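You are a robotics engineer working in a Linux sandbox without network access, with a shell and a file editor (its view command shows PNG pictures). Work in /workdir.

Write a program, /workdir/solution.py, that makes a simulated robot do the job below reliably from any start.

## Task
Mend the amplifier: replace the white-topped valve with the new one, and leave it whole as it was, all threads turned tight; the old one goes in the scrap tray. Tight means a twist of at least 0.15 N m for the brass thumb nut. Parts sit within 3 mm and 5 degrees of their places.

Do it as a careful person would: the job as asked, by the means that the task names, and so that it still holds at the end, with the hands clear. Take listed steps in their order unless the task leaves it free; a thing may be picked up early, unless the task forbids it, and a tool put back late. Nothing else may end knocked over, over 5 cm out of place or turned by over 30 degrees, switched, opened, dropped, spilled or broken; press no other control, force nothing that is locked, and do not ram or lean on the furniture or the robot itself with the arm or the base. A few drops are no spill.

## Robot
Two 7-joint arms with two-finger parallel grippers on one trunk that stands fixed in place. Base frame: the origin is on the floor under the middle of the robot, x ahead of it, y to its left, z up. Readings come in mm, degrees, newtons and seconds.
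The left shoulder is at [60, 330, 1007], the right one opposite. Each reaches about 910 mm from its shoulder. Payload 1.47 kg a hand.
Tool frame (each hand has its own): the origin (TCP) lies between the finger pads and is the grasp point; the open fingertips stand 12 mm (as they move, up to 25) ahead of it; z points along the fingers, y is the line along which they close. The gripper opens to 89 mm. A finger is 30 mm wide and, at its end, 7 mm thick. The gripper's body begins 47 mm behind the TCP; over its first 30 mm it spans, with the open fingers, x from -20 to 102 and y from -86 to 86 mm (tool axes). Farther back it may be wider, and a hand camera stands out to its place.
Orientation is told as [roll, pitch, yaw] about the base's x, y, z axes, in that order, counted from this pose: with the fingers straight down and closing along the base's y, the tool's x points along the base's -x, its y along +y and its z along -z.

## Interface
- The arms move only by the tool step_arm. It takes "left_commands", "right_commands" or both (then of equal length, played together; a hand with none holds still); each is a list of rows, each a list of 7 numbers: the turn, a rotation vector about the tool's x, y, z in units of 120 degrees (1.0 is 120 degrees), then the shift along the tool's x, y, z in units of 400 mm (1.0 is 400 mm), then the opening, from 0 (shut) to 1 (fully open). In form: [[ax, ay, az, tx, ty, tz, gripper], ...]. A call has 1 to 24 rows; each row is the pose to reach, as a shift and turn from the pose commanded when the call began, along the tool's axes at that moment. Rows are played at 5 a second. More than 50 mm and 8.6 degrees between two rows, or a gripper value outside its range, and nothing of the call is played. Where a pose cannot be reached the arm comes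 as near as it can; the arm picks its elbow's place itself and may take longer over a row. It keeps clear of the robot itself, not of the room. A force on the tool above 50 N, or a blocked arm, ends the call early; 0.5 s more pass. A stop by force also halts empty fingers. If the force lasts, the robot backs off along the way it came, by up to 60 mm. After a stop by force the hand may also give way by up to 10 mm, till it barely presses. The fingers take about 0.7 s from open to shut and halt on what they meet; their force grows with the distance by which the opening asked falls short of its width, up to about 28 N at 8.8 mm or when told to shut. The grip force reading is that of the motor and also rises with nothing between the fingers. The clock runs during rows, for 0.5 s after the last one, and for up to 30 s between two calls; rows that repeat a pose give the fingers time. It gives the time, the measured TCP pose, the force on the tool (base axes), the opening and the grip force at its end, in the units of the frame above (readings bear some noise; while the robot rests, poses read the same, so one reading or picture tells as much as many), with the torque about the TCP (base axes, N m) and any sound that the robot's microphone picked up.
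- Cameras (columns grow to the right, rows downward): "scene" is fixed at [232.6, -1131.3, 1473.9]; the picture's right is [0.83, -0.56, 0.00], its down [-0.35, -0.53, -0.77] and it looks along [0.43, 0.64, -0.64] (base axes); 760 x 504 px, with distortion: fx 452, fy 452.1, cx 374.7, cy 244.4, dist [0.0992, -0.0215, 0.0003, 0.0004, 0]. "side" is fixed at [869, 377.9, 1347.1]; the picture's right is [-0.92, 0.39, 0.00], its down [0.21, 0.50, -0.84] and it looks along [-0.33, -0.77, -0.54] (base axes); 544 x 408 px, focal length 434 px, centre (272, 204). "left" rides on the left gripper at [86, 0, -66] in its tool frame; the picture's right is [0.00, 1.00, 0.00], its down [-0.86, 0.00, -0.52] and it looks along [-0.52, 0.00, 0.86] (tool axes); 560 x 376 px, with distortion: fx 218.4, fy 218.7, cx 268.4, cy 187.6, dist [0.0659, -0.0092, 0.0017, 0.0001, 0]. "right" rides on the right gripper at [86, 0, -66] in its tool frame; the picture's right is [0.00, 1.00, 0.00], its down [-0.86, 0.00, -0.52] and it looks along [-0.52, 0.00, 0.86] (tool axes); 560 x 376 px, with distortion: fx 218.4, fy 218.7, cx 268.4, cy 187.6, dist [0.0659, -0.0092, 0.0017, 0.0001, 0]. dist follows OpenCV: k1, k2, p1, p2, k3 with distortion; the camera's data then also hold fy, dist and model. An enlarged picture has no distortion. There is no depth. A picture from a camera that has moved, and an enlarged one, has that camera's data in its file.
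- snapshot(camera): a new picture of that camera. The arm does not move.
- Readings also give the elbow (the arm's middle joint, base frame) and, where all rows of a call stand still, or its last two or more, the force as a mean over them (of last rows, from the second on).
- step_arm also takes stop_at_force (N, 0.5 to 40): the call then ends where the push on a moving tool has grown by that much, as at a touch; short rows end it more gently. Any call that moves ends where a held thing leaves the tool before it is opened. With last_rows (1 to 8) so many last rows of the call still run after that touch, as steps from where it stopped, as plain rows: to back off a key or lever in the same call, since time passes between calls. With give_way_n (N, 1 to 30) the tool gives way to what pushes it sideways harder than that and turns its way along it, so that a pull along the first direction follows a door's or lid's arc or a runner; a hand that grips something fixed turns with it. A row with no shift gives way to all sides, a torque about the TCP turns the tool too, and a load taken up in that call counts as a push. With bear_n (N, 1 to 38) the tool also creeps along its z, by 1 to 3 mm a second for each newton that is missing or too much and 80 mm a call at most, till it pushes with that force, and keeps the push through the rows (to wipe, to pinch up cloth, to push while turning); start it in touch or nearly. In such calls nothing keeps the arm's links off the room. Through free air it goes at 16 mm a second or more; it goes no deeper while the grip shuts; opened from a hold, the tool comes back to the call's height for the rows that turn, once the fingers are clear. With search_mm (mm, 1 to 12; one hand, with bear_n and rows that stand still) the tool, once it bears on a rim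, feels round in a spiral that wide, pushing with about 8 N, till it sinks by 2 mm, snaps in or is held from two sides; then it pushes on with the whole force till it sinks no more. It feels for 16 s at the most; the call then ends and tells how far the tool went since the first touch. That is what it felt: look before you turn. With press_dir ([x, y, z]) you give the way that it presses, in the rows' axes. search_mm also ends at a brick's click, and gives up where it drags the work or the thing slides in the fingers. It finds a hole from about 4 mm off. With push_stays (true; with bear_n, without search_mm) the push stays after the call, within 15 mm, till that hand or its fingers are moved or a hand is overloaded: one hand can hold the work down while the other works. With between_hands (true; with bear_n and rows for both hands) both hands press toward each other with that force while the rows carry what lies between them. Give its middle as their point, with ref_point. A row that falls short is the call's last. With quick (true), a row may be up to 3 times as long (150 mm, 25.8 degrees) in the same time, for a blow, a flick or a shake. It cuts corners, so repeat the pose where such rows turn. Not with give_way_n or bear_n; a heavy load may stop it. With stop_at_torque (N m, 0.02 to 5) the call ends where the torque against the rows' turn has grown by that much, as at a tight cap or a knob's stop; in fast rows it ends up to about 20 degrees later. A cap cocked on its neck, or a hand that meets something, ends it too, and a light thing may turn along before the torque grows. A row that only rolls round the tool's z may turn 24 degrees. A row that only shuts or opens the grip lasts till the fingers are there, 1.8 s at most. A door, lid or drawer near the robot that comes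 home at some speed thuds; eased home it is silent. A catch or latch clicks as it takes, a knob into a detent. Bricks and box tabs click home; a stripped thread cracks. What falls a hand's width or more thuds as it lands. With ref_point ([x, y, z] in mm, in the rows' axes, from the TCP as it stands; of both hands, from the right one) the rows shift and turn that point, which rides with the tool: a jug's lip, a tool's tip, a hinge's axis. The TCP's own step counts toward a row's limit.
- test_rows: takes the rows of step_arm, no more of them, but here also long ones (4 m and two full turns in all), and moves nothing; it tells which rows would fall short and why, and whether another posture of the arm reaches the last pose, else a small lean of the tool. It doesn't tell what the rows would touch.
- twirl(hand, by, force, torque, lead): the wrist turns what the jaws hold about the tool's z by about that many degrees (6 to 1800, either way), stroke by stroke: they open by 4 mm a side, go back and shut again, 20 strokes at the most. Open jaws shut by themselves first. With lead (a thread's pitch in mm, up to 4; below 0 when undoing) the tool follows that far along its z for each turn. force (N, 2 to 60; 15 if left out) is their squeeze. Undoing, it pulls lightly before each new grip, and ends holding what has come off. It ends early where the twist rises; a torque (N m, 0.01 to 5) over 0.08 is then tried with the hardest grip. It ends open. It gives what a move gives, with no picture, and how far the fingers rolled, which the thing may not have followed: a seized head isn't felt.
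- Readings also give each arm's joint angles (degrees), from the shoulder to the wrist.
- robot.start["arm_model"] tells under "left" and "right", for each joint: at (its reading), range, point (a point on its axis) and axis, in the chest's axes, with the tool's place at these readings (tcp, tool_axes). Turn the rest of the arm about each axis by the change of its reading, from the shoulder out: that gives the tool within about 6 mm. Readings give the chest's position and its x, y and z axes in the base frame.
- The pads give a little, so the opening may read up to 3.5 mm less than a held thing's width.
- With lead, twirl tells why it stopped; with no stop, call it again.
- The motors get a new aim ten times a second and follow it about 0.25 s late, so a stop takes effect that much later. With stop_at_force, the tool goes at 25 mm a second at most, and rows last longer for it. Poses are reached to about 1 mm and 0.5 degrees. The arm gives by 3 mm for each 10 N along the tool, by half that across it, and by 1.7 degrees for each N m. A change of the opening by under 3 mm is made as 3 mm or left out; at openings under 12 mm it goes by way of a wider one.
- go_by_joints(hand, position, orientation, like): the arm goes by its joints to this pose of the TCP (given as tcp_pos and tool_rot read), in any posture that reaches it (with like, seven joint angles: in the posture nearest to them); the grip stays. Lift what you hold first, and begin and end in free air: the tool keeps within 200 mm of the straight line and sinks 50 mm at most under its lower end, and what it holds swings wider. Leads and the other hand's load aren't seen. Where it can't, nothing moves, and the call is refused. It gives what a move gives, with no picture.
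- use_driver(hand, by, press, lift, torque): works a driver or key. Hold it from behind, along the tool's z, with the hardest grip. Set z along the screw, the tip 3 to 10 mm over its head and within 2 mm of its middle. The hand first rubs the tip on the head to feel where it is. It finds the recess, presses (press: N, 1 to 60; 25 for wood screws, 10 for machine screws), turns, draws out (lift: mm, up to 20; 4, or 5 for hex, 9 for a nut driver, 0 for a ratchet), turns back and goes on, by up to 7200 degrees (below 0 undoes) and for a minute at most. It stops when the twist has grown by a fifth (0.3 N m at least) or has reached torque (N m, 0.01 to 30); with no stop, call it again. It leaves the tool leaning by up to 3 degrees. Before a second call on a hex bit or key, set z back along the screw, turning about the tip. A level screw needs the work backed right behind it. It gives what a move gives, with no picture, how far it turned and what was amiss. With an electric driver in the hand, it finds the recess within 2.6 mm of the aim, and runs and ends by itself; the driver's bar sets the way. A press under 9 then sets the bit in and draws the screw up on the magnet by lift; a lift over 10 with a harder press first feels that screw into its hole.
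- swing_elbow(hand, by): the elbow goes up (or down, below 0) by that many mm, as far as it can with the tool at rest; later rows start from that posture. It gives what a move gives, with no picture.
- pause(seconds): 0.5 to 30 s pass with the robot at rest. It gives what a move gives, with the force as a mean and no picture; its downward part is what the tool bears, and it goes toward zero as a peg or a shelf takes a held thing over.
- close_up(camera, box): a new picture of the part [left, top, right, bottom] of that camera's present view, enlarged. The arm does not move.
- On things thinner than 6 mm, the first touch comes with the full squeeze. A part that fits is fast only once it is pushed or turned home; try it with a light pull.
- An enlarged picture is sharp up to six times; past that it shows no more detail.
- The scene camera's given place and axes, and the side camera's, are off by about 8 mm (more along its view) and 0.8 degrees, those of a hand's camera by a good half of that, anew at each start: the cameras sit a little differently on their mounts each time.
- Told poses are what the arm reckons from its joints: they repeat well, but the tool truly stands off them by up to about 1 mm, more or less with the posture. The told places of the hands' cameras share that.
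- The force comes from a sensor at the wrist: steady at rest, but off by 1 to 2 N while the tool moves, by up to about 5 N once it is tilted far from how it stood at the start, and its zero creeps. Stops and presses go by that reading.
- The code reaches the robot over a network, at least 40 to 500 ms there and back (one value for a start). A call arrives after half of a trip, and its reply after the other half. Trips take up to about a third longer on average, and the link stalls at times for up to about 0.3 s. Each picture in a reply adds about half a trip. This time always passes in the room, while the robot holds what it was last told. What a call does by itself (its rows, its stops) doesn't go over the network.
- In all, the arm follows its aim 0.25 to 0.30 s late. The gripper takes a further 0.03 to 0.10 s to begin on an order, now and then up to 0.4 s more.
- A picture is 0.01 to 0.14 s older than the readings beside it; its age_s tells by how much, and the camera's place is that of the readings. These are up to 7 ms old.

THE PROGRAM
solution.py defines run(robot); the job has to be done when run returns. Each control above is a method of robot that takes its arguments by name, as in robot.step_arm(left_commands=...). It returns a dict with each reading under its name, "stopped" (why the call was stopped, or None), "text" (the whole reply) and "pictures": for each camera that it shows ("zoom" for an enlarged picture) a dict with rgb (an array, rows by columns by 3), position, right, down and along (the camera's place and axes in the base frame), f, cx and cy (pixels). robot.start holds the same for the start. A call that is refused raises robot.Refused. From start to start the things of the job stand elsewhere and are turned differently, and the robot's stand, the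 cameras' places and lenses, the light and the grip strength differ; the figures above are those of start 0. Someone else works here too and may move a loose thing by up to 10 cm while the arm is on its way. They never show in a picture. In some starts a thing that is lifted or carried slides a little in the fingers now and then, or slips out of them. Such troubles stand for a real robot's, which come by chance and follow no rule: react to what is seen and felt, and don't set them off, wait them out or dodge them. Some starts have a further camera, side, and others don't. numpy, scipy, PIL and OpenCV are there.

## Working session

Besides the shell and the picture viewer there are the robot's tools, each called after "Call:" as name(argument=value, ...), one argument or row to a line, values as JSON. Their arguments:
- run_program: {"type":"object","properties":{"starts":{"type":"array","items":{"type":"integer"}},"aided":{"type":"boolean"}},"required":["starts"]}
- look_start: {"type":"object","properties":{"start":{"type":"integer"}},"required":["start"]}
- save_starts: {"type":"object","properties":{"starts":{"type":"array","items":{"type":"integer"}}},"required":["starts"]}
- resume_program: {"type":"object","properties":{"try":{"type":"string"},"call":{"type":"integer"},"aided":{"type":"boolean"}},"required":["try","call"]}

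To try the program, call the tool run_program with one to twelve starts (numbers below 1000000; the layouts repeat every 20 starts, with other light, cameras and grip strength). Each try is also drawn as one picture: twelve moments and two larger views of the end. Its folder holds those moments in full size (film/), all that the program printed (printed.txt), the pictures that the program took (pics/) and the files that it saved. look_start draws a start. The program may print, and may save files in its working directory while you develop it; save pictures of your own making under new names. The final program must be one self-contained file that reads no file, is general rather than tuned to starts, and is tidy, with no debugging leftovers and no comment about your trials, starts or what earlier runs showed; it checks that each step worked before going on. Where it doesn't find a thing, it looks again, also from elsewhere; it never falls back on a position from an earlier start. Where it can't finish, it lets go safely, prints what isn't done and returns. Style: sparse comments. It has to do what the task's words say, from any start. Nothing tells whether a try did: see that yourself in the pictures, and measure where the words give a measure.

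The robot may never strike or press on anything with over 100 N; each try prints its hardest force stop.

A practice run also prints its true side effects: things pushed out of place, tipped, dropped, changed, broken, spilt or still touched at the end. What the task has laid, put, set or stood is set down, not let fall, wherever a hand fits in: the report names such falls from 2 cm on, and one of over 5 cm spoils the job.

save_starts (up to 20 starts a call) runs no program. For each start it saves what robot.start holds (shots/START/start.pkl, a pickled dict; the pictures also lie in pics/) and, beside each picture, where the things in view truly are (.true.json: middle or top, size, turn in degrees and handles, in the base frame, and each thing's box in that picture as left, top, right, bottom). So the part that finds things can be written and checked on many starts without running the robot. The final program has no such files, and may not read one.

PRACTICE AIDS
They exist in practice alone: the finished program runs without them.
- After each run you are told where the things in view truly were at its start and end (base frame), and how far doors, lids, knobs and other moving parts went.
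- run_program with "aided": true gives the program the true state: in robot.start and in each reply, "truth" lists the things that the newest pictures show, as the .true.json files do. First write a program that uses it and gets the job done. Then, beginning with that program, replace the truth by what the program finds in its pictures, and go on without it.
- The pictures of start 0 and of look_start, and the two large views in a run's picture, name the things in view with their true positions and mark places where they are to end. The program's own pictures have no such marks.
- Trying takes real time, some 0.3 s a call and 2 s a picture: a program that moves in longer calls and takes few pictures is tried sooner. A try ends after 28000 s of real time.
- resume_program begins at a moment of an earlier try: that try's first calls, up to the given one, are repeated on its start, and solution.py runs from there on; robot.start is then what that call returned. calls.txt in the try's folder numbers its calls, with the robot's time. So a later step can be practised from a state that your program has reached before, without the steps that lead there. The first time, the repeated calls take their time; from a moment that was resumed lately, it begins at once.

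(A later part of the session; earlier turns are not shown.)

```bash
cd /workdir && cat src/50_* src/60_*
```

```text
# ---------------------------------------------------------------- moving a hand

HOVER = 45


class Hand:
    def __init__(self, robot, name, obstacles):
        self.robot, self.name, self.obstacles = robot, name, obstacles
        self.chain = Chain(robot.start["arm_model"][name], np.array(robot.start["chest position"]))
        self.camera, self.calibrated, self.offsets = CAMERA, False, []
        self.held = None
        self.read(robot.start)
        self.aim, self.jaws = self.pose, JAWS

    @property
    def load(self):
        return placed(self.held.offset, self.held.balls) if self.held else NOTHING

    @property
    def holds(self):
        return abs(self.opening - self.held.width) < 5

    def above(self, goal):
        return pos(self.pose @ self.held.offset)[2] - pos(goal)[2]

    def read(self, reply):
        def reading(key):
            return np.array(reply[f"{self.name}_{key}"], float)

        self.pose = shift(reading("tcp_pos"))
        self.pose[:3, :3] = Rotation.from_euler("xyz", reading("tool_rot"), degrees=True).as_matrix() @ DOWN[:3, :3]
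        self.force, self.torque = reading("contact_force"), reading("wrist_torque")
        self.opening, self.joints = float(reading("opening")), reading("joint angles")
        self.stopped, self.text = reply.get("stopped") or "", reply.get("text") or ""

    def play(self, poses, jaws=None, **options):
        """Runs through absolute poses; tells whether the rows ran to their end."""
        jaws = np.broadcast_to(self.jaws if jaws is None else jaws, len(poses))
        for first in range(0, len(poses), 24):
            rows, last = [], np.zeros(3)
            for T, width in zip(poses[first:first + 24], jaws[first:]):
                step = inv(self.aim) @ T
                v = rotvec(step)
                last = min(v, v - 360 * unit(v), key=lambda w: np.linalg.norm(w - last))
                rows.append([float(x) for x in (*last / 120, *pos(step) / 400, width / JAWS)])
            self.read(self.robot.step_arm(**{f"{self.name}_commands": rows}, **options))
            self.jaws = width
            self.aim = self.pose if self.stopped or "bear_n" in options else T
            if self.stopped:
                return False
        return True

    def line(self, goal, step=45, jaws=None, **options):
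        count = int(max(gap(self.aim, goal) / step, swing(self.aim, goal) / 8)) + 1
        return self.play(between(self.aim, goal, np.minimum(np.arange(1, count + 2) / count, 1)), jaws, **options)

    def glide(self, goal, step=45, **options):
        """A straight move that begins in free air, and so can make up for a drifted aim."""
        self.true_aim()
        return self.line(goal, step, **options)

    def true_aim(self):
        drift = inv(self.aim) @ self.pose
        move, spin = pos(drift), rotvec(drift)
        self.aim = self.aim @ shift(move * (abs(move) > .7)) @ turn(spin * (abs(spin) > .35))

    def set_jaws(self, width):
        self.play([self.aim] * 2, width)

    def press(self, force, rows, **options):
        """Bears straight down; gives how far the hand sank."""
        before = pos(self.pose)[2]
        self.play([self.aim] * rows, bear_n=force, press_dir=(-self.aim[2, :3]).tolist(), **options)
        return before - pos(self.pose)[2]

    def snapshot(self):
        reply = self.robot.snapshot(camera=self.name)
        return View(reply["pictures"][self.name], self)

    def lens(self):
        """What the camera would take in from here."""
        lens = View(self.robot.start["pictures"][self.name])
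        lens.told, lens.blockers = self.pose @ self.camera, placed(self.pose, self.load)
        lens.hide_fingers(self.pose, self.opening)
        return lens

    def close_up(self, points):
        """An enlarged picture of these points."""
        lens = self.lens()
        uv = np.clip(lens.pixels(points), 0, lens.size)
        half = max(np.ptp(uv[:, 0]) / 2, np.ptp(uv[:, 1]) * .75, 47) * np.array([1, 2 / 3])
        half = np.minimum(half, lens.size / 2)
        middle = np.clip((uv.min(0) + uv.max(0)) / 2, half, lens.size - half)
        reply = self.robot.close_up(camera=self.name, box=[int(round(x)) for x in (*middle - half, *middle + half)])
        return View(reply["pictures"]["zoom"], self)

    def room(self, T, q, opening, prisms, load=NOTHING):
        """Clearance of hand, arm and load from things, and from the bench."""
        balls = np.concatenate([placed(T, np.vstack([hand_balls(opening), load])), self.chain.place(q)[1]], -2)
        return clearance(balls, prisms), headroom(balls)

    def rate(self, T, opening, prisms, margin=.5, load=NOTHING):
        """What stacked poses cost; infinite where they are out of reach or come too near to something."""
        q, cost = self.chain.solve(T)
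        fine = np.isfinite(cost)
        if fine.any():
            room, height = self.room(T[fine], q[fine], opening, prisms, load)
            cost[fine] += np.where(np.minimum(room, height) > margin, 4 * np.exp(-room / 8), np.inf)
        return cost

    def access(self, T, opening, prisms):
        """The same for poses that must also be reached from behind and from above."""
        cost = self.rate(T, opening, prisms)
        for hover in (back(T, HOVER), up(HOVER) @ T):
            fine = np.isfinite(cost)
            if fine.any():
                cost[fine] += self.rate(hover[fine], opening, prisms, 4) / 4
        return cost

    def vantages(self, point, distance, tilt, bearing, prisms):
        """Poses that show a point from about this tilt and bearing, the best first."""
        bearings, tilts, rolls = grid(bearing + circle(20), np.arange(0, 71, 10), circle(20))
        eyes = shift(point) @ about(Z, bearings) @ about(Y, tilts) @ about(Z, rolls) @ up(distance)
        T = eyes @ DOWN @ inv(CAMERA)
        cost = (self.rate(T, self.opening, prisms, 26, self.load) + slant(T @ DOWN) / 30
                + slant(inv(about(Z, bearing) @ about(Y, tilt)) @ eyes) / 12)
        return T[np.argsort(cost)[:min(np.isfinite(cost).sum(), 8)]]

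    def face(self, point, distance, tilt=0, bearing=0):
        for T in self.vantages(point, distance, tilt, bearing, self.obstacles(self)):
            if self.travel(T, insist=False):
                return True
        return False

    def overlook(self, hover, points):
        """Goes to a pose beside the hover from which neither fingers nor load hide the points."""
        offsets = lattice([-70, -35, 0, 35, 70], [-70, -35, 0, 35, 70], [0, 15, 45])
        T = shift(offsets) @ hover
        seen = self.lens().sees(apply(self.pose @ inv(T), points)).mean(-1)
        cost = self.rate(T, self.opening, self.obstacles(self), 12, self.load) / 4 - 8 * np.minimum(seen, .85)
        cost += np.linalg.norm(offsets, axis=1) / 50
        self.travel(T[cost.argmin()] if cost.min() < np.inf else hover)

    def park(self):
        self.travel(shift(self.chain.shoulder + [290, 0, 140]) @ about(Z, 180) @ DOWN)

    def line_is_free(self, A, B, prisms, margin):
        T = between(A, B, np.linspace(0, 1, 9))
        q, cost = self.chain.solve(T)
        if not np.isfinite(cost[1:]).all() or abs(np.diff(q[1:], axis=0)).max() > 25:
            return False
        room = np.minimum(*self.room(T, q, self.opening, prisms, self.load))
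        return room[1:].min() >= min(margin, room[0] - .5, room[-1] - .5)

    def stages(self, T, prisms):
        """Poses in free air that a straight move joins to T, with their joint angles and costs."""
        found = []
        for height in (0, 35, 70, 110, 160, 220):
            offsets = np.vstack([[0, 0, height], ring(70, height, np.arange(0, 360, 45)),
                                 unit((self.chain.shoulder - pos(T)) * [1, 1, 0]) * 150 + height * Z])
            S = shift(offsets) @ T
            q, cost = self.chain.solve(S)
            room = np.minimum(*self.room(S, q, self.opening, prisms, self.load))
            cost = np.where(room > 28, cost * 5 + np.hypot(*offsets[:, :2].T) + height, np.inf)
            free = (i for i in np.argsort(cost) if cost[i] < np.inf and self.line_is_free(T, S[i], prisms, 6))
            found += [(S[i], q[i], cost[i]) for i in itertools.islice(free, 3)]
        return found

    def travel(self, goal, insist=True):
        """Goes to a pose in free air, clear of all that is known; tells whether there was a way."""
        if gap(self.pose, goal) < 1.5 and swing(self.pose, goal) < 1:
            return True
        prisms = self.obstacles(self)
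        near = gap(self.pose, goal) < 260 and swing(self.pose, goal) < 60 and abs(self.joints[2]) < 20
        if not (near and self.line_is_free(self.pose, goal, prisms, 12) or self.detour(goal, prisms)):
            if insist:
                raise Setback(f"there is no free way for the {self.name} hand")
            return False
        if not self.stopped and (gap(self.pose, goal) > 1.5 or swing(self.pose, goal) > 1):
            self.glide(goal)
        if self.stopped or gap(self.pose, goal) > 4:
            raise Setback(f"the {self.name} hand did not get where it was sent")
        return True

    def detour(self, goal, prisms):
        """Goes by the joints from a free pose near here to one near the goal, checked from the true posture."""
        ends = self.stages(goal, prisms)
        for _ in range(4):
            q, cost = self.chain.solve(self.pose[None])
            drift = self.joints - q[0] if cost[0] < np.inf else 0
            starts = self.stages(self.pose, prisms) or [(self.pose, self.joints, 0)]
            for (A, qa, _), (B, qb, _) in sorted(itertools.product(starts, ends), key=lambda p: p[0][2] + p[1][2]):
                path = np.linspace(self.joints if gap(A, self.pose) < 1 else qa + drift, qb, 25)
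                if np.min(self.room(self.chain.place(path)[0], path, self.opening, prisms, self.load)) > 25:
                    break
            else:
                return False
            if gap(A, self.pose) < 1:
                self.by_joints(B, qb)
                return True
            if not self.glide(A):
                return True
        return False

    def by_joints(self, goal, q, splits=2):
        angles = Rotation.from_matrix((goal @ DOWN)[:3, :3]).as_euler("xyz", degrees=True)
        try:
            self.read(self.robot.go_by_joints(hand=self.name, position=pos(goal).tolist(),
                                              orientation=angles.tolist(), like=q.tolist()))
        except self.robot.Refused:
            if not splits:
                raise
            halfway = (self.joints + q) / 2
            self.by_joints(self.chain.place(halfway)[0], halfway, splits - 1)
            if not self.stopped:
                self.by_joints(goal, q, splits - 1)
        self.aim = self.pose if self.stopped else goal


# ---------------------------------------------------------------- finding, taking and setting down

Route = collections.namedtuple("Route", "cost hand place grip goal")
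AWKWARD, SLIDE = 14, 5
SEARCHES = (300, 0, 0, 220), (330, 25, 180, 280), (400, 25, 90, 400), (400, 25, -90, 900)


class Workshop:
    def __init__(self, robot):
        self.robot, self.working = robot, None
        self.hands = [Hand(robot, name, self.obstacles) for name in ("left", "right")]
        self.amp, self.leaflet = Amplifier("amplifier"), Leaflet("leaflet")
        self.tray, self.holder, self.bar = Tray("scrap tray"), Holder("valve holder"), Bar("bar")
        self.nuts = [Nut("first nut"), Nut("second nut")]
        self.old, self.kept, self.new = Valve("old valve"), Valve("sound valve"), Valve("new valve")
        self.socket = Socket("socket")
        self.things = [self.amp, self.leaflet, self.tray, self.holder, self.socket, self.bar, *self.nuts,
                       self.old, self.kept, self.new]
        owners = {hand.name: hand for hand in self.hands}
        self.views = [View(picture, owners.get(camera)) for camera, picture in robot.start["pictures"].items()]
        self.fixed = [camera for camera in robot.start["pictures"] if camera not in owners]

    def obstacles(self, hand=None, but=None):
        prisms = [prism for thing in self.things if thing is not but and thing.offset is not None
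                  and thing.parent not in self.hands for prism in thing.prisms()]
        return prisms + [(*pos(other.pose)[:2], 0, 0, 0, 115, 2000) for other in self.hands if hand not in (None, other)]

    def use(self, hand):
        if hand is not self.working:
            self.hands[hand is self.hands[0]].park()
            self.working = hand
        if not hand.calibrated:
            self.calibrate(hand)

    def hand_for(self, point):
        free = [hand for hand in self.hands if not hand.held] or self.hands
        return min(free, key=lambda h: np.linalg.norm(point - h.chain.shoulder) - 130 * h.calibrated)

    def calibrate(self, hand, reach=50):
        """Finds how the hand's camera sits, and the amplifier with it, from four sides."""
        amp, views, traces, known = self.amp, [], [], hand.camera
        hand.set_jaws(JAWS)
        point = apply(amp.pose, [[0, 0, 110]])[0]
        for side in (-120, -40, 40, 120):
            if hand.face(point, 230, 25, azimuth(point - hand.chain.shoulder) + side):
                views.append(hand.snapshot())
        if len(views) < 3:
            raise Setback(f"the {hand.name} hand gets no view of the amplifier")
        shifts, turns = lattice(span(reach, 5), span(reach, 5), [0]), about(Z, span(18, 2))
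        rough = best(scan(views, amp.outline, amp.pose, shifts, turns, 6), amp.pose)[0]
        for view in views:
            T = best(locate(view, amp.outline, up(z) @ rough, (12, 12, 0, 0, 0, 4)) for z in (-6, 0, 6))[0]
            T = refine(view, amp.outline, T, (5, 5, 8, 0, 0, 2), (3, 2, 1.2))[0]
            traces.append(Trace(view, amp.outline, T))
            traces[-1].match(T, 1)

        def place(p):
            hand.camera = CAMERA @ shift(p[:3]) @ turn(p[3:6])
            return rough @ flat(p[6], p[7], 0, p[8])

        p, spread = np.zeros(9), np.array([3, 3, 6, .4, .4, .4, 20, 20, 5])
        for noise in (8, 4, 2, 1, .4):
            p = solve_pose(traces, place, p, spread, noise)
        for reach in (1.5, 1):
            traces = [Trace(view, amp.outline, place(p)) for view in views]
            for trace in traces:
                trace.match(place(p), reach)
            p = solve_pose(traces, place, p, spread, .4)
        T = place(p)
        if sorted(trace.support(T) for trace in traces)[-3] < amp.least_support:
            hand.camera, amp.sure = known, False
            raise Setback("the amplifier was not recognised")
        if not amp.sure or gap(T, amp.pose) > 3:
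            amp.put(T)
        hand.calibrated = amp.sure = True
        self.views += views

    def confirm(self, thing, view, reach=7):
        pose, support = thing.fit(view, reach)
        thing.sure = support > thing.least_support
        if thing.sure:
            thing.put(pose, thing.parent)
        return thing.sure

    def inspect(self, hand, thing, reach=7):
        return self.confirm(thing, hand.close_up(thing.extent(reach + 8)), reach)

    def find(self, thing):
        """Looks for a thing round its last place, then from other sides and farther off."""
        last = pos(thing.pose) * [1, 1, 0] + BENCH * Z
        for distance, tilt, bearing, radius in SEARCHES:
            hand = self.hand_for(last)
            self.use(hand)
            if not hand.face(last, distance, tilt, bearing + azimuth(last - hand.chain.shoulder)):
                continue
            views = [hand.snapshot()]
            self.views += views
            if radius > 500:
                views += [View(self.robot.snapshot(camera=camera)["pictures"][camera]) for camera in self.fixed]
            avoid = [prism for other in self.things if other is not thing and other.offset is not None
                     and other.parent not in self.hands and thing.shuns(other) for prism in other.prisms()]
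            for _ in range(2):
                spot, score = seek(views, thing.patches, thing.turns, around(last, radius), 3 if radius < 300 else 5, avoid)
                if score < .3:
                    break
                if self.identify(thing, spot):
                    return
                avoid.append((*pos(spot)[:2], 0, 0, 0, 40, BENCH))
        thing.put(shift(last) @ thing.resting)
        raise Setback(f"the {thing.name} was not found")

    def identify(self, thing, spot):
        thing.put(spot @ thing.resting)
        thing.propped = gap(spot, self.holder.pose) < 95
        hand = self.hand_for(pos(spot))
        self.use(hand)
        if not hand.face(pos(thing.pose), thing.viewing, 0):
            return False
        view = hand.close_up(thing.extent(30))
        fits = []
        for guess in thing.guesses(spot):
            thing.put(guess)
            fits.append(thing.fit(view, 14))
        thing.put(best(fits)[0])
        return self.confirm(thing, view, 3)

    def spots(self, thing, count=30):
        """Free places on the bench, well in from its edge, and what each costs."""
        xs, ys = np.arange(-200, 1200, 10.), np.arange(-1200, 1200, 10.)
        x, y = np.meshgrid(xs, ys, indexing="ij")
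        bare = (overhead(self.views, "bench", x, y, BENCH) > .45).astype(np.uint8)
        _, labels, stats, _ = cv2.connectedComponentsWithStats(cv2.morphologyEx(bare, cv2.MORPH_OPEN, np.ones((4, 4))))
        top = np.zeros_like(bare)
        cv2.fillConvexPoly(top, cv2.convexHull(cv2.findNonZero(np.uint8(labels == stats[1:, 4].argmax() + 1))), 1)
        inland, empty = (10 * cv2.distanceTransform(mask, cv2.DIST_L2, 5) for mask in (top, bare))
        near = (empty > 25) & (np.min([np.hypot(x - h.chain.shoulder[0], y - h.chain.shoulder[1]) for h in self.hands], 0) < 740)
        near[::2], near[:, ::2] = False, False
        T = flat(x[near][:, None], y[near][:, None], BENCH, thing.headings)
        balls = placed(T @ thing.resting, thing.balls * [1, 1, 0, 1])
        cells = (balls[..., 1::-1] - [ys[0], xs[0]]) / 10
        edge, blank = ((sample(distances, cells) - balls[..., 3]).min(-1) for distances in (inland, empty))
        room, berth = (clearance(balls * [1, 1, 0, 1], prisms) for prisms in (self.obstacles(but=thing), self.holder.prisms()))
        cost = gap(T, thing.pose) / 100 + np.where((edge > 25) & (blank > 12) & (room > 22), 0, np.inf)
        for distance, wanted in ((edge, 120), (room, 70), (berth, 90)):
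            cost += 9 * (1 - np.minimum(distance / wanted, 1)) ** 2
        chosen = []
        for i in np.argsort(cost.min(1)):
            if len(chosen) < count and cost[i].min() < np.inf and all(gap(T[i, 0], T[j, 0]) > 35 for j in chosen):
                chosen.append(i)
        fine = np.isfinite(cost[chosen])
        if not fine.any():
            raise Setback(f"there is no room on the bench for the {thing.name}")
        return T[chosen][fine], cost[chosen][fine]

    def routes(self, thing, places, goals, costs, grips=None, hands=None):
        """For each of the places, the cheapest way to take a thing there and bring it to one of the goals."""
        prisms, best = self.obstacles(but=thing), [Route(np.inf, *[None] * 4)] * len(places)
        held = thing.parent in self.hands and places is thing.IN_HAND
        poses, extra = (inv(thing.offset)[None], np.zeros(1)) if held else grips or thing.grips()
        for hand in hands or self.hands:
            if held and hand is not thing.parent:
                continue
            take = np.zeros((1, 1)) if held else hand.access(places[:, None] @ poses, thing.gape, prisms)
            usable = np.flatnonzero(np.isfinite(take).any(0))
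            if len(usable):
                give = hand.access(goals[:, None] @ poses[usable], thing.gape, prisms) + np.reshape(costs, (-1, 1))
                total = take[:, usable] + give.min(0) + extra[usable] + (hand is not self.working) + 2 * (not hand.calibrated)
                for i, k in enumerate(total.argmin(1)):
                    if total[i, k] < best[i].cost:
                        best[i] = Route(total[i, k], hand, places[i], poses[usable[k]], goals[give[:, k].argmin()])
        return best

    def route(self, thing, goals, costs=0, grips=None, hands=None):
        places = thing.IN_HAND if thing.parent in self.hands else thing.places()
        return min(self.routes(thing, places, goals, costs, grips, hands), key=lambda route: route.cost)

    def take(self, thing, route):
        """Looks from just behind the grip, then takes hold."""
        hand = route.hand
        self.use(hand)
        thing.put(route.place, thing.parent)
        hand.travel(back(thing.pose @ route.grip, HOVER))
        hand.set_jaws(thing.gape)
        if not self.inspect(hand, thing):
            raise Setback(f"the {thing.name} is no longer in its place")
        if thing.parent is self.amp:
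            thing.home[:2, 3] = thing.offset[:2, 3]
        T = thing.pose @ route.grip
        if hand.rate(T[None], thing.gape, self.obstacles(but=thing))[0] == np.inf:
            raise Setback(f"the {thing.name} needs another grip")
        if not (hand.glide(back(T, HOVER - 5)) and hand.glide(T, stop_at_force=6)):
            thing.sure = False
            raise Setback(f"the fingers met something beside the {thing.name}")
        hand.set_jaws(0)
        if abs(hand.opening - thing.width) > 3.5:
            thing.sure = False
            hand.set_jaws(thing.gape)
            raise Setback(f"the fingers missed the {thing.name}")

    def lift(self, hand, thing, height=HOVER):
        thing.put(thing.pose, hand)
        hand.held, thing.offset[1, 3] = thing, 0
        hand.line(up(height) @ hand.aim, step=15)
        self.check_hold(hand)

    def check_hold(self, hand):
        if hand.stopped or not hand.holds:
            raise Setback(f"the {hand.held.name} was not carried safely")

    def fetch(self, thing, goals, costs=0, grips=None, hands=None):
        """Gets a thing into a grip that suits one of the goals, if need be by way of another place."""
        for _ in range(4):
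            if not thing.sure:
                self.find(thing)
            route = self.route(thing, goals, costs, grips, hands)
            if route.cost - np.min(costs) > AWKWARD and self.relay(thing, route, goals, costs, grips, hands):
                continue
            if route.hand is None:
                break
            if not route.hand.held:
                self.take(thing, route)
                self.lift(route.hand, thing)
            return route.hand, route.goal
        raise Setback(f"no hand can bring the {thing.name} where it belongs")

    def relay(self, thing, direct, *task):
        """Sets a thing down where it can be taken better, if there is such a place."""
        spots, costs = self.spots(thing, 12)
        onward = np.array([route.cost for route in self.routes(thing, spots @ thing.resting, *task)])
        fine = onward < direct.cost - 4
        if not fine.any():
            return False
        route = self.route(thing, *thing.layings(spots[fine], costs[fine] + onward[fine]))
        if route.hand is None:
            return False
        if not route.hand.held:
            self.take(thing, route)
            self.lift(route.hand, thing)
        self.lay(route.hand, route.goal)
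        return True

    def carry(self, hand, goal, height=HOVER):
        hand.travel(up(height) @ goal @ inv(hand.held.offset))
        self.check_hold(hand)

    def aim_at(self, hand, target, goal):
        """Carries over a goal, corrected by a fresh look at the thing it belongs to."""
        place = inv(target.pose) @ goal
        hand.overlook(up(HOVER) @ goal @ inv(hand.held.offset), target.extent(0))
        self.check_hold(hand)
        if not self.inspect(hand, target):
            raise Setback(f"the {target.name} is no longer in its place")
        self.carry(hand, target.pose @ place)
        return target.pose @ place

    def let_go(self, hand, pose, parent=None, thing=None):
        thing, hand.held = thing or hand.held, None
        thing.put(pose, parent)
        hand.set_jaws(thing.gape)
        hand.glide(back(hand.pose, HOVER), step=15)

    def lay(self, hand, goal, parent=None):
        """Lowers what the hand holds until it touches, and lets go."""
        thing = hand.held
        self.carry(hand, goal)
        T = goal @ inv(thing.offset)
        if hand.glide(up(16) @ T, step=15):
            hand.line(up(-8) @ T, step=4, stop_at_force=3)
        if not hand.holds or gap(hand.pose, T) > 14:
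            raise Setback(f"the {thing.name} did not come down on its place")
        self.let_go(hand, thing.settled(goal), parent)
        self.inspect(hand, thing, 20)

    def touch(self, hand, goal, entry):
        """Lowers what the hand holds until it meets something, at most entry above the goal."""
        T = goal @ inv(hand.held.offset)
        if hand.glide(up(entry + SLIDE + 6) @ T, step=10) and hand.play([hand.aim]):
            hand.glide(up(-7) @ T, step=4, stop_at_force=4)
        if not hand.stopped or not hand.holds or hand.above(goal) > entry + SLIDE + 4:
            hand.held.sure = False
            raise Setback(f"the {hand.held.name} did not meet its place")

    def seat(self, hand, goal, entry, search):
        """Lowers what the hand holds into its place, feeling round if it lands on a rim."""
        self.touch(hand, goal, entry)
        if hand.above(goal) > entry / 2:
            hand.press(6, 2, search_mm=search)
            if not hand.holds or hand.above(goal) > entry / 2 + SLIDE * ("it sank" in hand.stopped):
                hand.held.sure = False
                raise Setback(f"the {hand.held.name} did not go into its place")
```

```bash
cd /workdir && cat src/70_* src/90_*
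```

```text
# ---------------------------------------------------------------- the repair

PITCH, THREAD = 1.0, 6.3
TIGHT, FIRM = .22, .28


class Wrench:
    """A hand that works a nut on its stud, within a range of angles."""

    def __init__(self, hand, nut, stud, grip, low, high):
        self.hand, self.nut, self.stud, self.grip, self.low, self.high = hand, nut, stud, grip, low, high
        self.angle = None

    def place(self, angle, rise=0.):
        return self.stud() @ up(self.nut.height + rise) @ about(Z, angle)

    def twist(self, end, lead=0., jaws=None, **options):
        """Turns to an angle, following a thread of this lead; tells whether it got there."""
        hand, start = self.hand, self.angle
        angles = np.linspace(start, end, int(abs(end - start) / (23 if slant(self.grip @ DOWN) < .01 else 8)) + 2)
        heights = np.clip(self.nut.height + lead * (angles - start) / 360, 0, THREAD)
        ran = hand.play(self.place(angles, heights - self.nut.height) @ self.grip, jaws, **options)
        if not ran:
            middle = (start + end) / 2
            end = middle + yaw_of(inv(self.place(middle)) @ hand.pose @ inv(self.grip))
        self.angle, self.nut.height = end, np.clip(self.nut.height + lead * (end - start) / 360, 0, THREAD)
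        return ran

    def regrip(self, angle):
        hand = self.hand
        self.twist(self.angle, jaws=self.nut.gape)
        self.twist(angle)
        if gap(hand.pose, hand.aim) > 1.5:
            hand.glide(hand.aim)
        hand.set_jaws(0)
        if hand.stopped or abs(hand.opening - self.nut.width) > 3.5:
            self.nut.sure = False
            raise Setback(f"the fingers missed the {self.nut.name}")

    def undo(self):
        """Turns until a light pull lifts the nut."""
        hand = self.hand
        for _ in range(int(3600 / (self.high - self.low)) + 1):
            self.twist(self.high, PITCH)
            if self.nut.height > THREAD - 1 and hand.line(up(8) @ hand.aim, step=2, stop_at_force=4):
                return
            self.regrip(self.low)
        raise Setback(f"the {self.nut.name} does not come off")

    def do_up(self):
        for _ in range(int(3600 / (self.high - self.low)) + 1):
            if not self.twist(self.low, PITCH, stop_at_torque=.2) and self.tighten() > TIGHT:
                self.nut.height = 0
                return
            self.regrip(self.high)
        raise Setback(f"the {self.nut.name} does not get tight")

    def tighten(self):
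        """Turns on in small steps; gives the greatest torque felt."""
        most = self.hand.torque[2]
        for _ in range(12):
            if most > FIRM or self.angle - 3 < self.low:
                break
            self.twist(self.angle - 3)
            most = max(most, self.hand.torque[2])
        return most


class Repair(Workshop):
    def survey(self):
        if self.amp.offset is not None:
            self.views = [View(self.robot.snapshot(camera=camera)["pictures"][camera]) for camera in self.fixed]
            self.views += [hand.snapshot() for hand in self.hands]
        avoid = []
        for thing in (self.amp, self.leaflet, self.tray, self.holder):
            thing.put(seek(self.views, thing.patches, thing.turns, avoid=avoid)[0])
            avoid += thing.prisms()
        self.bar.mount(self.amp, flat(40, 0, 150))
        for nut, y in zip(self.nuts, (82, -82)):
            nut.mount(self.amp, flat(40, y, 150))
        self.use(self.hand_for(pos(self.bar.pose)))
        sockets = sorted((flat(40, y, 100) for y in (-36, 36)), key=self.whiteness)
        for valve, socket in zip((self.kept, self.old), sockets):
            valve.mount(self.amp, socket)
        self.socket.mount(self.amp, sockets[1])

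    def gather(self):
        for thing in (self.holder, self.new, self.tray):
            if thing.offset is None:
                thing.put(self.holder.pose @ thing.resting)
            if not thing.sure:
                self.find(thing)

    def whiteness(self, socket):
        top = apply(self.amp.pose @ socket, ring(3, 48, circle(45)))
        return np.mean([np.log(np.median(sample(view.smooth(.8), view.pixels(top))) + 9) for view in self.views[-4:]])

    def wrench(self, nut):
        """The hand, grip and range of turns with which a nut on its stud is best worked."""
        def stud():
            return self.amp.pose @ nut.home

        prisms, options, spins = self.obstacles(but=nut), [], np.arange(0, 720, 4.)
        for hand in self.hands:
            for pose, extra in zip(*nut.grips()):
                cost = hand.access(stud() @ about(Z, spins) @ pose, nut.gape, prisms)
                for fine, run in itertools.groupby(range(len(spins)), lambda i: cost[i] < np.inf):
                    run = list(run)[:80]
                    if fine and len(run) > 8:
                        total = 200 / len(run) + extra + np.mean(cost[run]) + 2 * (not hand.calibrated)
                        options.append((Wrench(hand, nut, stud, pose, spins[run[1]], spins[run[-2]]), -total))
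        if not options:
            raise Setback(f"no hand can turn the {nut.name}")
        return best(options)[0]

    def grasp(self, wrench, angle):
        wrench.angle = angle
        self.take(wrench.nut, Route(0, wrench.hand, wrench.place(angle), wrench.grip, None))

    def unscrew(self, nut):
        if nut.parent is self.amp:
            wrench = self.wrench(nut)
            self.grasp(wrench, wrench.low)
            wrench.undo()
            nut.put(wrench.hand.pose @ inv(wrench.grip))
            self.lift(wrench.hand, nut, HOVER - 15)
        self.store(nut)

    def store(self, thing):
        if thing.parent is not None:
            self.lay(*self.fetch(thing, *thing.layings(*self.spots(thing))))
        if not thing.sure:
            self.find(thing)

    def scrap(self):
        if not self.tray.sure:
            self.find(self.tray)
        beds, costs = self.tray.beds()
        hand, goal = self.fetch(self.old, *self.old.layings(self.tray.pose @ beds, costs))
        self.lay(hand, self.aim_at(hand, self.tray, goal), self.tray)

    def stand(self):
        valve, holder = self.new, self.holder
        if not valve.keyed and valve.parent is not holder:
            for thing in (holder, valve):
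                if not thing.sure:
                    self.find(thing)
            self.into_holder(*self.fetch(valve, holder.pose @ flat(0, 0, 59.75, circle(10))))

    def into_holder(self, hand, goal):
        goal = self.aim_at(hand, self.holder, goal)
        self.seat(hand, goal, 13, 5)
        self.let_go(hand, goal, self.holder)

    def read_stripe(self, bearings):
        """Looks at the upright new valve from these sides, and again from where its stripe is, to key it."""
        valve = self.new
        hand = self.hand_for(pos(valve.pose))
        self.use(hand)

        def look(bearing):
            if not hand.face(apply(valve.pose, [[0, 0, -5]])[0], 165, 40, bearing):
                return None
            view = hand.close_up(valve.extent(12))
            if not self.confirm(valve, view):
                raise Setback("the new valve does not stand where it was put")
            angle = valve.stripe(view)
            if angle is None:
                return None
            valve.put(valve.pose @ about(Z, angle), valve.parent)
            return azimuth(apply(inv(valve.pose), [pos(view.pose)])[0])

        for bearing in bearings:
            obliquity = look(bearing)
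            if obliquity is not None:
                if abs(obliquity) > 30:
                    look(yaw_of(valve.pose))
                valve.keyed = True
                return True
        return False

    def key_in_holder(self):
        outward = azimuth(pos(self.holder.pose) - self.working.chain.shoulder)
        if not self.read_stripe(outward + np.array([-110, 0, 110, 180, -55, 55])):
            raise Setback("the stripe on the new valve was not seen")

    def plug_in(self):
        valve = self.new
        self.stand()
        if not valve.keyed:
            self.key_in_holder()
        goal = self.socket.pose
        if valve.parent is self.holder:
            turns = self.holder.pose @ flat(0, 0, 59.75, circle(15))
            direct = self.route(valve, goal[None])
            onward = np.array([route.cost for route in self.routes(valve, turns, goal[None], 0)])
            if direct.cost > onward.min() + 2.5:
                self.into_holder(*self.fetch(valve, turns, 3 * onward))
                self.key_in_holder()
        hand, goal = self.fetch(valve, goal[None])
        goal = self.aim_at(hand, self.socket, goal)
        self.press_home(hand, goal)
        self.let_go(hand, goal, self.amp)
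        self.read_stripe(yaw_of(goal) + np.array([0, -35, 35]))
        if swing(valve.pose, goal) > 3.5:
            raise Setback("the new valve sits askew")

    def press_home(self, hand, goal):
        """Tries round the goal until the pins give under a light push, then pushes until they snap in."""
        for nudge in np.vstack([[0, 0, 0], ring(2.2, 0, circle(60))]):
            self.touch(hand, shift(nudge) @ goal, 13)
            entered = hand.press(10, 5) > 1.5 or hand.above(goal) < 7.5
            if entered:
                hand.press(30, 10, give_way_n=2)
            snapped = "snap" in hand.text
            hand.press(1, 5)
            if snapped:
                return
            if entered:
                break
        self.new.keyed = False
        raise Setback("the new valve did not snap into its socket")

    def refit_bar(self):
        hand, goal = self.fetch(self.bar, (self.amp.pose @ self.bar.home)[None])
        goal = self.aim_at(hand, self.amp, goal)
        self.seat(hand, goal, 14, 4)
        self.let_go(hand, goal, self.amp)

    def screw_on(self, nut):
        wrench = self.wrench(nut)
        hand = wrench.hand
        if nut.parent is self.amp:
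            self.grasp(wrench, wrench.high)
        else:
            nut.height, wrench.angle = 6, wrench.high
            goal = wrench.place(wrench.high)
            self.fetch(nut, goal[None], 0, (wrench.grip[None], np.zeros(1)), [hand])
            goal = self.aim_at(hand, self.amp, goal)
            self.seat(hand, goal, 5, 3)
            slid, hand.held = hand.above(goal) > 2, None
            nut.put(goal, self.amp)
            if slid:
                wrench.regrip(wrench.high)
            nut.height -= 1
        wrench.do_up()
        self.let_go(hand, wrench.place(0), self.amp, nut)

    def recover(self):
        """After a setback: notes what has been lost, and draws the hand back into free air."""
        hand = self.working
        if hand is None:
            return
        hand.aim = hand.pose
        thing = hand.held
        if thing and not hand.holds:
            thing.put(shift(pos(thing.pose) * [1, 1, 0] + BENCH * Z) @ thing.resting)
            hand.held, thing.sure, thing.keyed = None, False, False
        if not hand.held:
            hand.set_jaws(min(max(hand.opening + 12, 34), JAWS))
        goal = up(30) @ hand.pose if hand.held else back(hand.pose, 30)
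        if np.isfinite(hand.chain.solve(goal[None])[1][0]):
            hand.glide(goal, step=15)

    def attempt(self, step, tries=5):
        for remaining in reversed(range(tries)):
            try:
                return step()
            except (Setback, self.robot.Refused) as setback:
                print(f"Setback: {setback}")
                self.recover()
                if not remaining:
                    raise Setback(setback) from None

    def steps(self):
        return ([("find the amplifier", self.survey), ("find the new valve, its holder and the tray", self.gather)]
                + [(f"take off the {nut.name}", functools.partial(self.unscrew, nut)) for nut in self.nuts]
                + [("take off the bar", functools.partial(self.store, self.bar)),
                   ("put the old valve in the scrap tray", self.scrap),
                   ("plug in the new valve", self.plug_in),
                   ("put the bar back", self.refit_bar)]
                + [(f"tighten the {nut.name}", functools.partial(self.screw_on, nut)) for nut in self.nuts[::-1]]
                + [("move the hands clear", lambda: self.working.park())])


def run(robot):
    repair = Repair(robot)
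    steps = repair.steps()
    for number, (_, step) in enumerate(steps):
        try:
            repair.attempt(step)
        except Setback:
            print("Not done:", "; ".join(name for name, _ in steps[number:]))
            return
    print("The amplifier is mended.")
```

```bash
cd /workdir && cat dev/rec.py dev/main.py dev/opt.py dev/x_drop.py dev/ed.py dev/sb.sh dev/logs.py dev/t_show.py; ls runs | tail -30
```

```text
import pickle, sys, traceback
np.set_printoptions(precision=2, suppress=True, linewidth=170)


class Rec:
    """dev only: logs calls"""
    def __init__(s, robot):
        s.r, s.start, s.Refused = robot, robot.start, robot.Refused
        s.f = open('log.pkl', 'wb'); s.t = open('trace.txt', 'w'); s.n = 0; s.truth = robot.start.get('truth'); s.tag = ''
        s.dump('start', {}, robot.start)
    def dump(s, name, k, o):
        o = dict(o)
        o['pictures'] = {c: dict(p, rgb=cv2.imencode('.png', p['rgb'])[1]) for c, p in o.get('pictures', {}).items()}
        who = sys._getframe(2); st = []
        while who and len(st) < 8:
            st.append(who.f_code.co_name); who = who.f_back
        pickle.dump((s.n, name, k, o, st, s.tag), s.f); s.f.flush()
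        h = k.get('hand') or k.get('camera') or ('left' if 'left_commands' in k else 'right')
        if h + '_tcp_pos' in o:
            g = lambda x: str(o[h + '_' + x]).replace(', ', ' ')
            ex = [l for l in o.get('text', '').split('\n') if l and not l.startswith(('left_', 'right_', 'chest', 'clock', 'truth', 'right joints', 'left joints', 'stops so far'))]
            print(s.n, '%.0f' % o['clock'], name[:5], h[0], '<'.join(x for x in st if x not in ('play', 'line', 'f', 'run', '<module>', 'guarded', 'attempt', '_run_code', '_run_module_as_main', 'detour', 'by_joints'))[:44], g('tcp_pos'), g('tool_rot'), 'F', g('contact_force'), 'T', g('wrist_torque'), 'o', g('opening'),
                  {a[-6:]: b for a, b in k.items() if a not in ('press_dir', 'left_commands', 'right_commands', 'hand', 'position', 'orientation', 'like', 'camera', 'box')} or '', ' | '.join(ex).replace('the force on the tool changed by as much as was asked', 'force').split('; the commanded')[0][:160] if name not in ('snapshot', 'close_up') else '', file=s.t, flush=True)
    def note(s, *a): print('#', *a, file=s.t, flush=True)
    def __getattr__(s, name):
        def f(**k):
            s.n += 1
            try: o = getattr(s.r, name)(**k)
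            except s.Refused as e:
                s.note('REFUSED', name, str(e)[:300]); raise
            if o.get('truth'): s.truth = o['truth']
            s.dump(name, k, o); return o
        return f

NAMES = {'amplifier': 'valve power amplifier', 'scrap tray': 'scrap tray', 'valve holder': 'valve holder', 'bar': 'retaining bar', 'first nut': 'brass thumb nut', 'second nut': 'brass thumb nut', 'old valve': 'white-topped valve', 'new valve': 'valve'}
MID = {'amplifier': 81, 'scrap tray': 15, 'valve holder': 12, 'bar': -6, 'first nut': 6.5, 'second nut': 6.5}


def err(R, t):
    c = [x for x in (R.truth or []) if x['name'] == NAMES.get(t.name)]
    if not c or t.offset is None: return ''
    p = apply(t.pose, [[0, 0, MID.get(t.name, 0)]])[0]
    x = min(c, key=lambda x: np.linalg.norm(p - x['centre']))
    return 'err %s yaw %.1f/%s tilt %.1f/%s' % (np.round(p - x['centre'], 1), wrap(yaw_of(t.pose) + 90), x['yaw'], slant(t.pose), x['tilt'])


def run(robot):
    import time, copy
    R = Rec(robot)
    def hook(cls, name, after):
        f0 = getattr(cls, name)
        def f(*a, **k):
            t0 = time.process_time(); r = f0(*a, **k); after(r, time.process_time() - t0, *a); return r
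        setattr(cls, name, f)
    def onfit(r, dt, t, v, reach):
        o, p = t.offset, t.parent; t0 = t.pose; t.put(r[0], p)
        R.note('fit', t.name, 'reach', reach, 'sup %.2f' % r[1], 'moved', np.round(pos(r[0]) - pos(t0), 1), err(R, t), '%.1fs' % dt); t.offset = o
        R.dump('fit', {}, dict(thing=t.name, prior=t0, pose=r[0], sup=r[1], reach=reach, camera=v.hand.camera if v.hand else None))
    hook(Thing, 'fit', onfit)
    hook(Workshop, 'calibrate', lambda r, dt, w, h: (R.note('cal', h.name, pos(inv(CAMERA) @ h.camera), rotvec(inv(CAMERA) @ h.camera), err(R, w.amp), '%.1fs' % dt), R.dump('cal', {}, dict(hand=h.name, camera=h.camera, amp=w.amp.pose))))
    hook(Workshop, 'route', lambda r, dt, w, t, *a: R.note('route', t.name, '%.1f' % r.cost, r.hand and (r.hand.name, 'lean %.0f' % slant(r.grip @ DOWN), np.round(pos(r.grip)), 'goal', np.round(pos(r.goal)), 'tilt %.0f' % slant(r.goal)), '%.1fs' % dt))
    hook(Workshop, 'carry', lambda r, dt, w, h, *a: R.note('held', h.held.name, err(R, h.held)))
    hook(Workshop, 'let_go', lambda r, dt, w, h, *a: R.note('let go', *[(t.name, err(R, t)) for t in w.things if t.offset is not None and gap(t.pose, a[0]) < 1]))
    hook(Repair, 'wrench', lambda r, dt, w, n: R.note('wrench', r.hand.name, 'lean %.0f' % slant(r.grip @ DOWN), r.low, r.high, '%.1fs' % dt))
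    hook(Valve, 'stripe', lambda r, dt, t, v: R.note('stripe', r, r is not None and wrap(yaw_of(t.pose) + r + 90), err(R, t)))
    repair = Repair(R)
    if 'RESUME' in globals(): RESUME(repair, R)
    steps = repair.steps()[globals().get('FIRST', 0):globals().get('LAST', 99)]
    def save():
        st = dict(things={t.name: {k: (v.name if k == 'parent' and v is not None else v) for k, v in t.__dict__.items()} for t in repair.things},
                  hands={h.name: dict(camera=h.camera, calibrated=h.calibrated, offsets=h.offsets, jaws=h.jaws) for h in repair.hands})
        R.dump('state', {}, st)
    for number, (name, step) in enumerate(steps):
        R.note('=====', name); R.tag = name; save()
        def guarded():
            try: step()
            except Setback as e:
                R.note('SETBACK', e); raise
        try:
            repair.attempt(guarded, globals().get('TRIES', 5))
        except Setback:
            print('Not done from:', name); return
        except Exception:
            R.note(traceback.format_exc()); print('CRASH', name, traceback.format_exc()[-300:]); return
    print('done, calls', R.n)
TRIES=4

def RESUME(repair, R):
    rng = np.random.default_rng(int(R.start['left_joint angles'][0] * 100) % 1000)
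    def drop(thing):
        hand = repair.working
        hand.line(up(rng.uniform(-15, 10)) @ hand.aim)
        T = thing.pose; hand.held = None
        hand.set_jaws(thing.gape + 10); R.pause(seconds=2)
        hand.glide(back(hand.pose, 60)); hand.set_jaws(JAWS)
        thing.offset = thing.parent = None
        R.tag = 'dropped ' + thing.name; R.note('dropped', thing.name, pos(T))
        p = pos(T) * [1, 1, 0] + (BENCH + 50) * Z
        for side in (-120, 0, 120, 180):
            if hand.face(p, 300, 30, azimuth(p - hand.chain.shoulder) + side): hand.snapshot()
        c = [t for t in R.truth if t['name'] == NAMES[thing.name]]
        print('DROP', thing.name, *[(np.round(apply(inv(repair.amp.pose), [t['centre']])[0]).tolist(), t['tilt'], t['yaw']) for t in c])
        R.note('dropped end'); R.tag = ''
        return c
    def nut(n):
        w = repair.wrench(n); repair.grasp(w, w.low); w.undo(); n.put(w.hand.pose @ inv(w.grip)); repair.lift(w.hand, n, HOVER - 15)
        if DROPNUT(n, repair): drop(n)
        else: repair.store(n)
    def bar():
        b = repair.bar
        repair.fetch(b, *b.layings(*repair.spots(b))); c = drop(b)
        if c and abs(c[0]['centre'][2] - 884) < 2: b.mount(repair.amp, b.home); repair.store(b)
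        elif c and c[0]['centre'][2] > 830: raise Setback('bar askew')
    def valve():
        v = repair.old; beds, costs = repair.tray.beds()
        repair.fetch(v, *v.layings(repair.tray.pose @ beds, costs)); drop(v)
    s = repair.steps()
    repair.steps = lambda: s[:2] + [('n1', lambda: nut(repair.nuts[0])), ('n2', lambda: nut(repair.nuts[1])), ('bar', bar), ('valve', valve)]
DROPNUT = lambda n, r: True
TRIES = 1
import glob
def sub(key,a,b,n=1):
    f=glob.glob(f'/workdir/src/{key}*')[0] if '/' not in key else key
    s=open(f).read(); assert a in s,(f,a); open(f,'w').write(s.replace(a,b,n))
def cut(key,a,b,new):
    f=glob.glob(f'/workdir/src/{key}*')[0] if '/' not in key else key
    s=open(f).read(); i=s.index(a); j=s.index(b,i+1) if b else len(s); open(f,'w').write(s[:i]+new+s[j:])
#!/bin/bash
# sb.sh run [before]: lines before each setback
for d in /workdir/runs/$1; do echo "=== $d"; grep -v "regrip\|twist<unscrew" $d/trace.txt | grep -B${2:-3} "SETBACK\|Traceback" | sed -E 's/ T \[[^]]*\]//' | cut -c1-${3:-210}; done
import pickle,glob,cv2,numpy as np
def load(run,pics=True):
    d=sorted(glob.glob(f'/workdir/runs/{run}'))[0]; out=[]
    with open(d+'/log.pkl','rb') as f:
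        while True:
            try: r=pickle.load(f)
            except Exception: break
            if pics:
                for p in r[3]['pictures'].values(): p['rgb']=cv2.imdecode(p['rgb'],1)
            out.append(r)
    return out
class Fake:
    def __init__(s,L): s.camera=L.CAMERA; s.pose=None; s.opening=88.8; s.offsets=[]; s.calibrated=False; s.load=L.NOTHING
def views(run,L):
    """list of (n,view,cam,kind,stack,tag,truth)"""
    H={h:Fake(L) for h in('left','right')}; out=[]; truth=None
    for n,name,k,o,st,tag in load(run):
        for h in H:
            if h+'_tcp_pos' in o:
                T=L.shift(o[h+'_tcp_pos']); T[:3,:3]=L.Rotation.from_euler('xyz',o[h+'_tool_rot'],degrees=True).as_matrix()@L.DOWN[:3,:3]; H[h].pose=T; H[h].opening=o[h+'_opening']; H[h].name=h
        truth=o.get('truth') or truth
        for c,p in o['pictures'].items():
            cam=k.get('camera',c); v=L.View(p,H.get(cam)); v.n,v.cam,v.kind,v.stack,v.tag,v.truth=n,cam,c,st,tag,truth
            out.append(v)
    return out
def true(v,name): return [t for t in v.truth if t['name']==name]
def sheet(ims,cols,name='a'):
    h=max(i.shape[0] for i in ims); w=max(i.shape[1] for i in ims); out=np.zeros((h*-(-len(ims)//cols),w*cols,3),np.uint8)
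    for i,im in enumerate(ims):
        if im.ndim==2: im=np.dstack([im]*3)
        out[i//cols*h:i//cols*h+im.shape[0],i%cols*w:i%cols*w+im.shape[1]]=np.clip(im,0,255)
    cv2.imwrite(f'/workdir/dev/{name}.png',out[...,::-1])
def draw(v,L,outline,T,k=2,crop=None):
    t=L.Trace(v,outline,T); t.match(T,.8); im=cv2.resize(v.rgb,None,fx=k,fy=k,interpolation=cv2.INTER_CUBIC); uv=(t.pixels(T)+.5)*k-.5
    for p,w,m in zip(uv,t.weight,t.misses(T)): cv2.circle(im,tuple(np.round(p*8).astype(int)),9,(0,255,0) if w>.3 and abs(m)<.6 else (255,0,255),-1,cv2.LINE_AA,3)
    if crop:
        c=np.clip((uv.min(0)+uv.max(0))/2,np.array(crop)/2,np.array(im.shape[1::-1])-np.array(crop)/2).astype(int); im=im[max(c[1]-crop[1]//2,0):c[1]+crop[1]//2,max(c[0]-crop[0]//2,0):c[0]+crop[0]//2]
    return im

def start_views(s,L):
    import json
    d=pickle.load(open(f'/workdir/shots/{s}/start.pkl','rb')); out=[]; T={}
    for f in glob.glob(f'/workdir/shots/{s}/pics/*.true.json'):
        for t in json.load(open(f))['things']: T[(t['name'],tuple(t.get('centre',t.get('top'))))]=t
    for c,p in d['pictures'].items():
        h=None
        if c in('left','right'):
            h=Fake(L); h.pose=L.shift(d[c+'_tcp_pos']); h.pose[:3,:3]=L.Rotation.from_euler('xyz',d[c+'_tool_rot'],degrees=True).as_matrix()@L.DOWN[:3,:3]
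        v=L.View(p,h); v.cam=c; v.truth=list(T.values()); out.append(v)
    return out

def full(run,L):
    """views with calibrated cameras frozen, fits and states attached"""
    H={h:Fake(L) for h in('left','right')}; out=[]; truth=None; amp=None; fits=[]
    for n,name,k,o,st,tag in load(run):
        if name=='cal': H[o['hand']].camera=o['camera']; H[o['hand']].calibrated=True; amp=o['amp']
        if name=='fit' and out: out[-1].fits.append(o)
        if name=='state': state=o
        for h in H:
            if h+'_tcp_pos' in o:
                T=L.shift(o[h+'_tcp_pos']); T[:3,:3]=L.Rotation.from_euler('xyz',o[h+'_tool_rot'],degrees=True).as_matrix()@L.DOWN[:3,:3]; H[h].pose=T; H[h].opening=o[h+'_opening']; H[h].name=h
        truth=o.get('truth') or truth
        for c,p in o['pictures'].items():
            cam=k.get('camera',c); v=L.View(p,H.get(cam)); v.n,v.cam,v.kind,v.stack,v.tag,v.truth,v.amp,v.fits=n,cam,c,st,tag,truth,amp,[]
            v.tcp=H[cam].pose if cam in H else None
            out.append(v)
    return out
import sys; sys.path.insert(0,'dev')
from logs import *; import lib as L; from lib import *
# usage: t_show.py cols run:n ...
K={'amplifier':Amplifier,'scrap tray':Tray,'valve holder':Holder,'bar':Bar,'first nut':Nut,'second nut':Nut,'socket':Socket}
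ims=[]; cache={}
for a in sys.argv[2:]:
    run,n=a.split(':'); V=cache.setdefault(run,None) or full(run,L); cache[run]=V
    v=[v for v in V if v.n>=int(n)][0]; v0=v.rgb
    for f in v.fits[-3:]:
        v.rgb=v0; im=draw(v,L,K.get(f['thing'],Valve)('a').outline,f['pose'],1)
        m=(im!=v0).any(-1); out=v0.copy() if f is v.fits[-3:][0] else out; out[m]=im[m]
    ims.append(cv2.putText((out if v.fits else v0).copy(),'%s:%d'%(run[4:],v.n),(5,20),0,.6,(255,255,0),2))
sheet(ims,int(sys.argv[1]))
014_start17
014_start2
014_start5
014_start6
014_start8
014_start9
015_start1
015_start10
015_start12
015_start13
015_start15
015_start16
015_start17
015_start2
015_start5
015_start6
015_start8
015_start9
016_start17
017_start12
018_start12
019_start12
020_start1
020_start13
020_start15
020_start18
020_start19
020_start2
020_start5
020_start8
```

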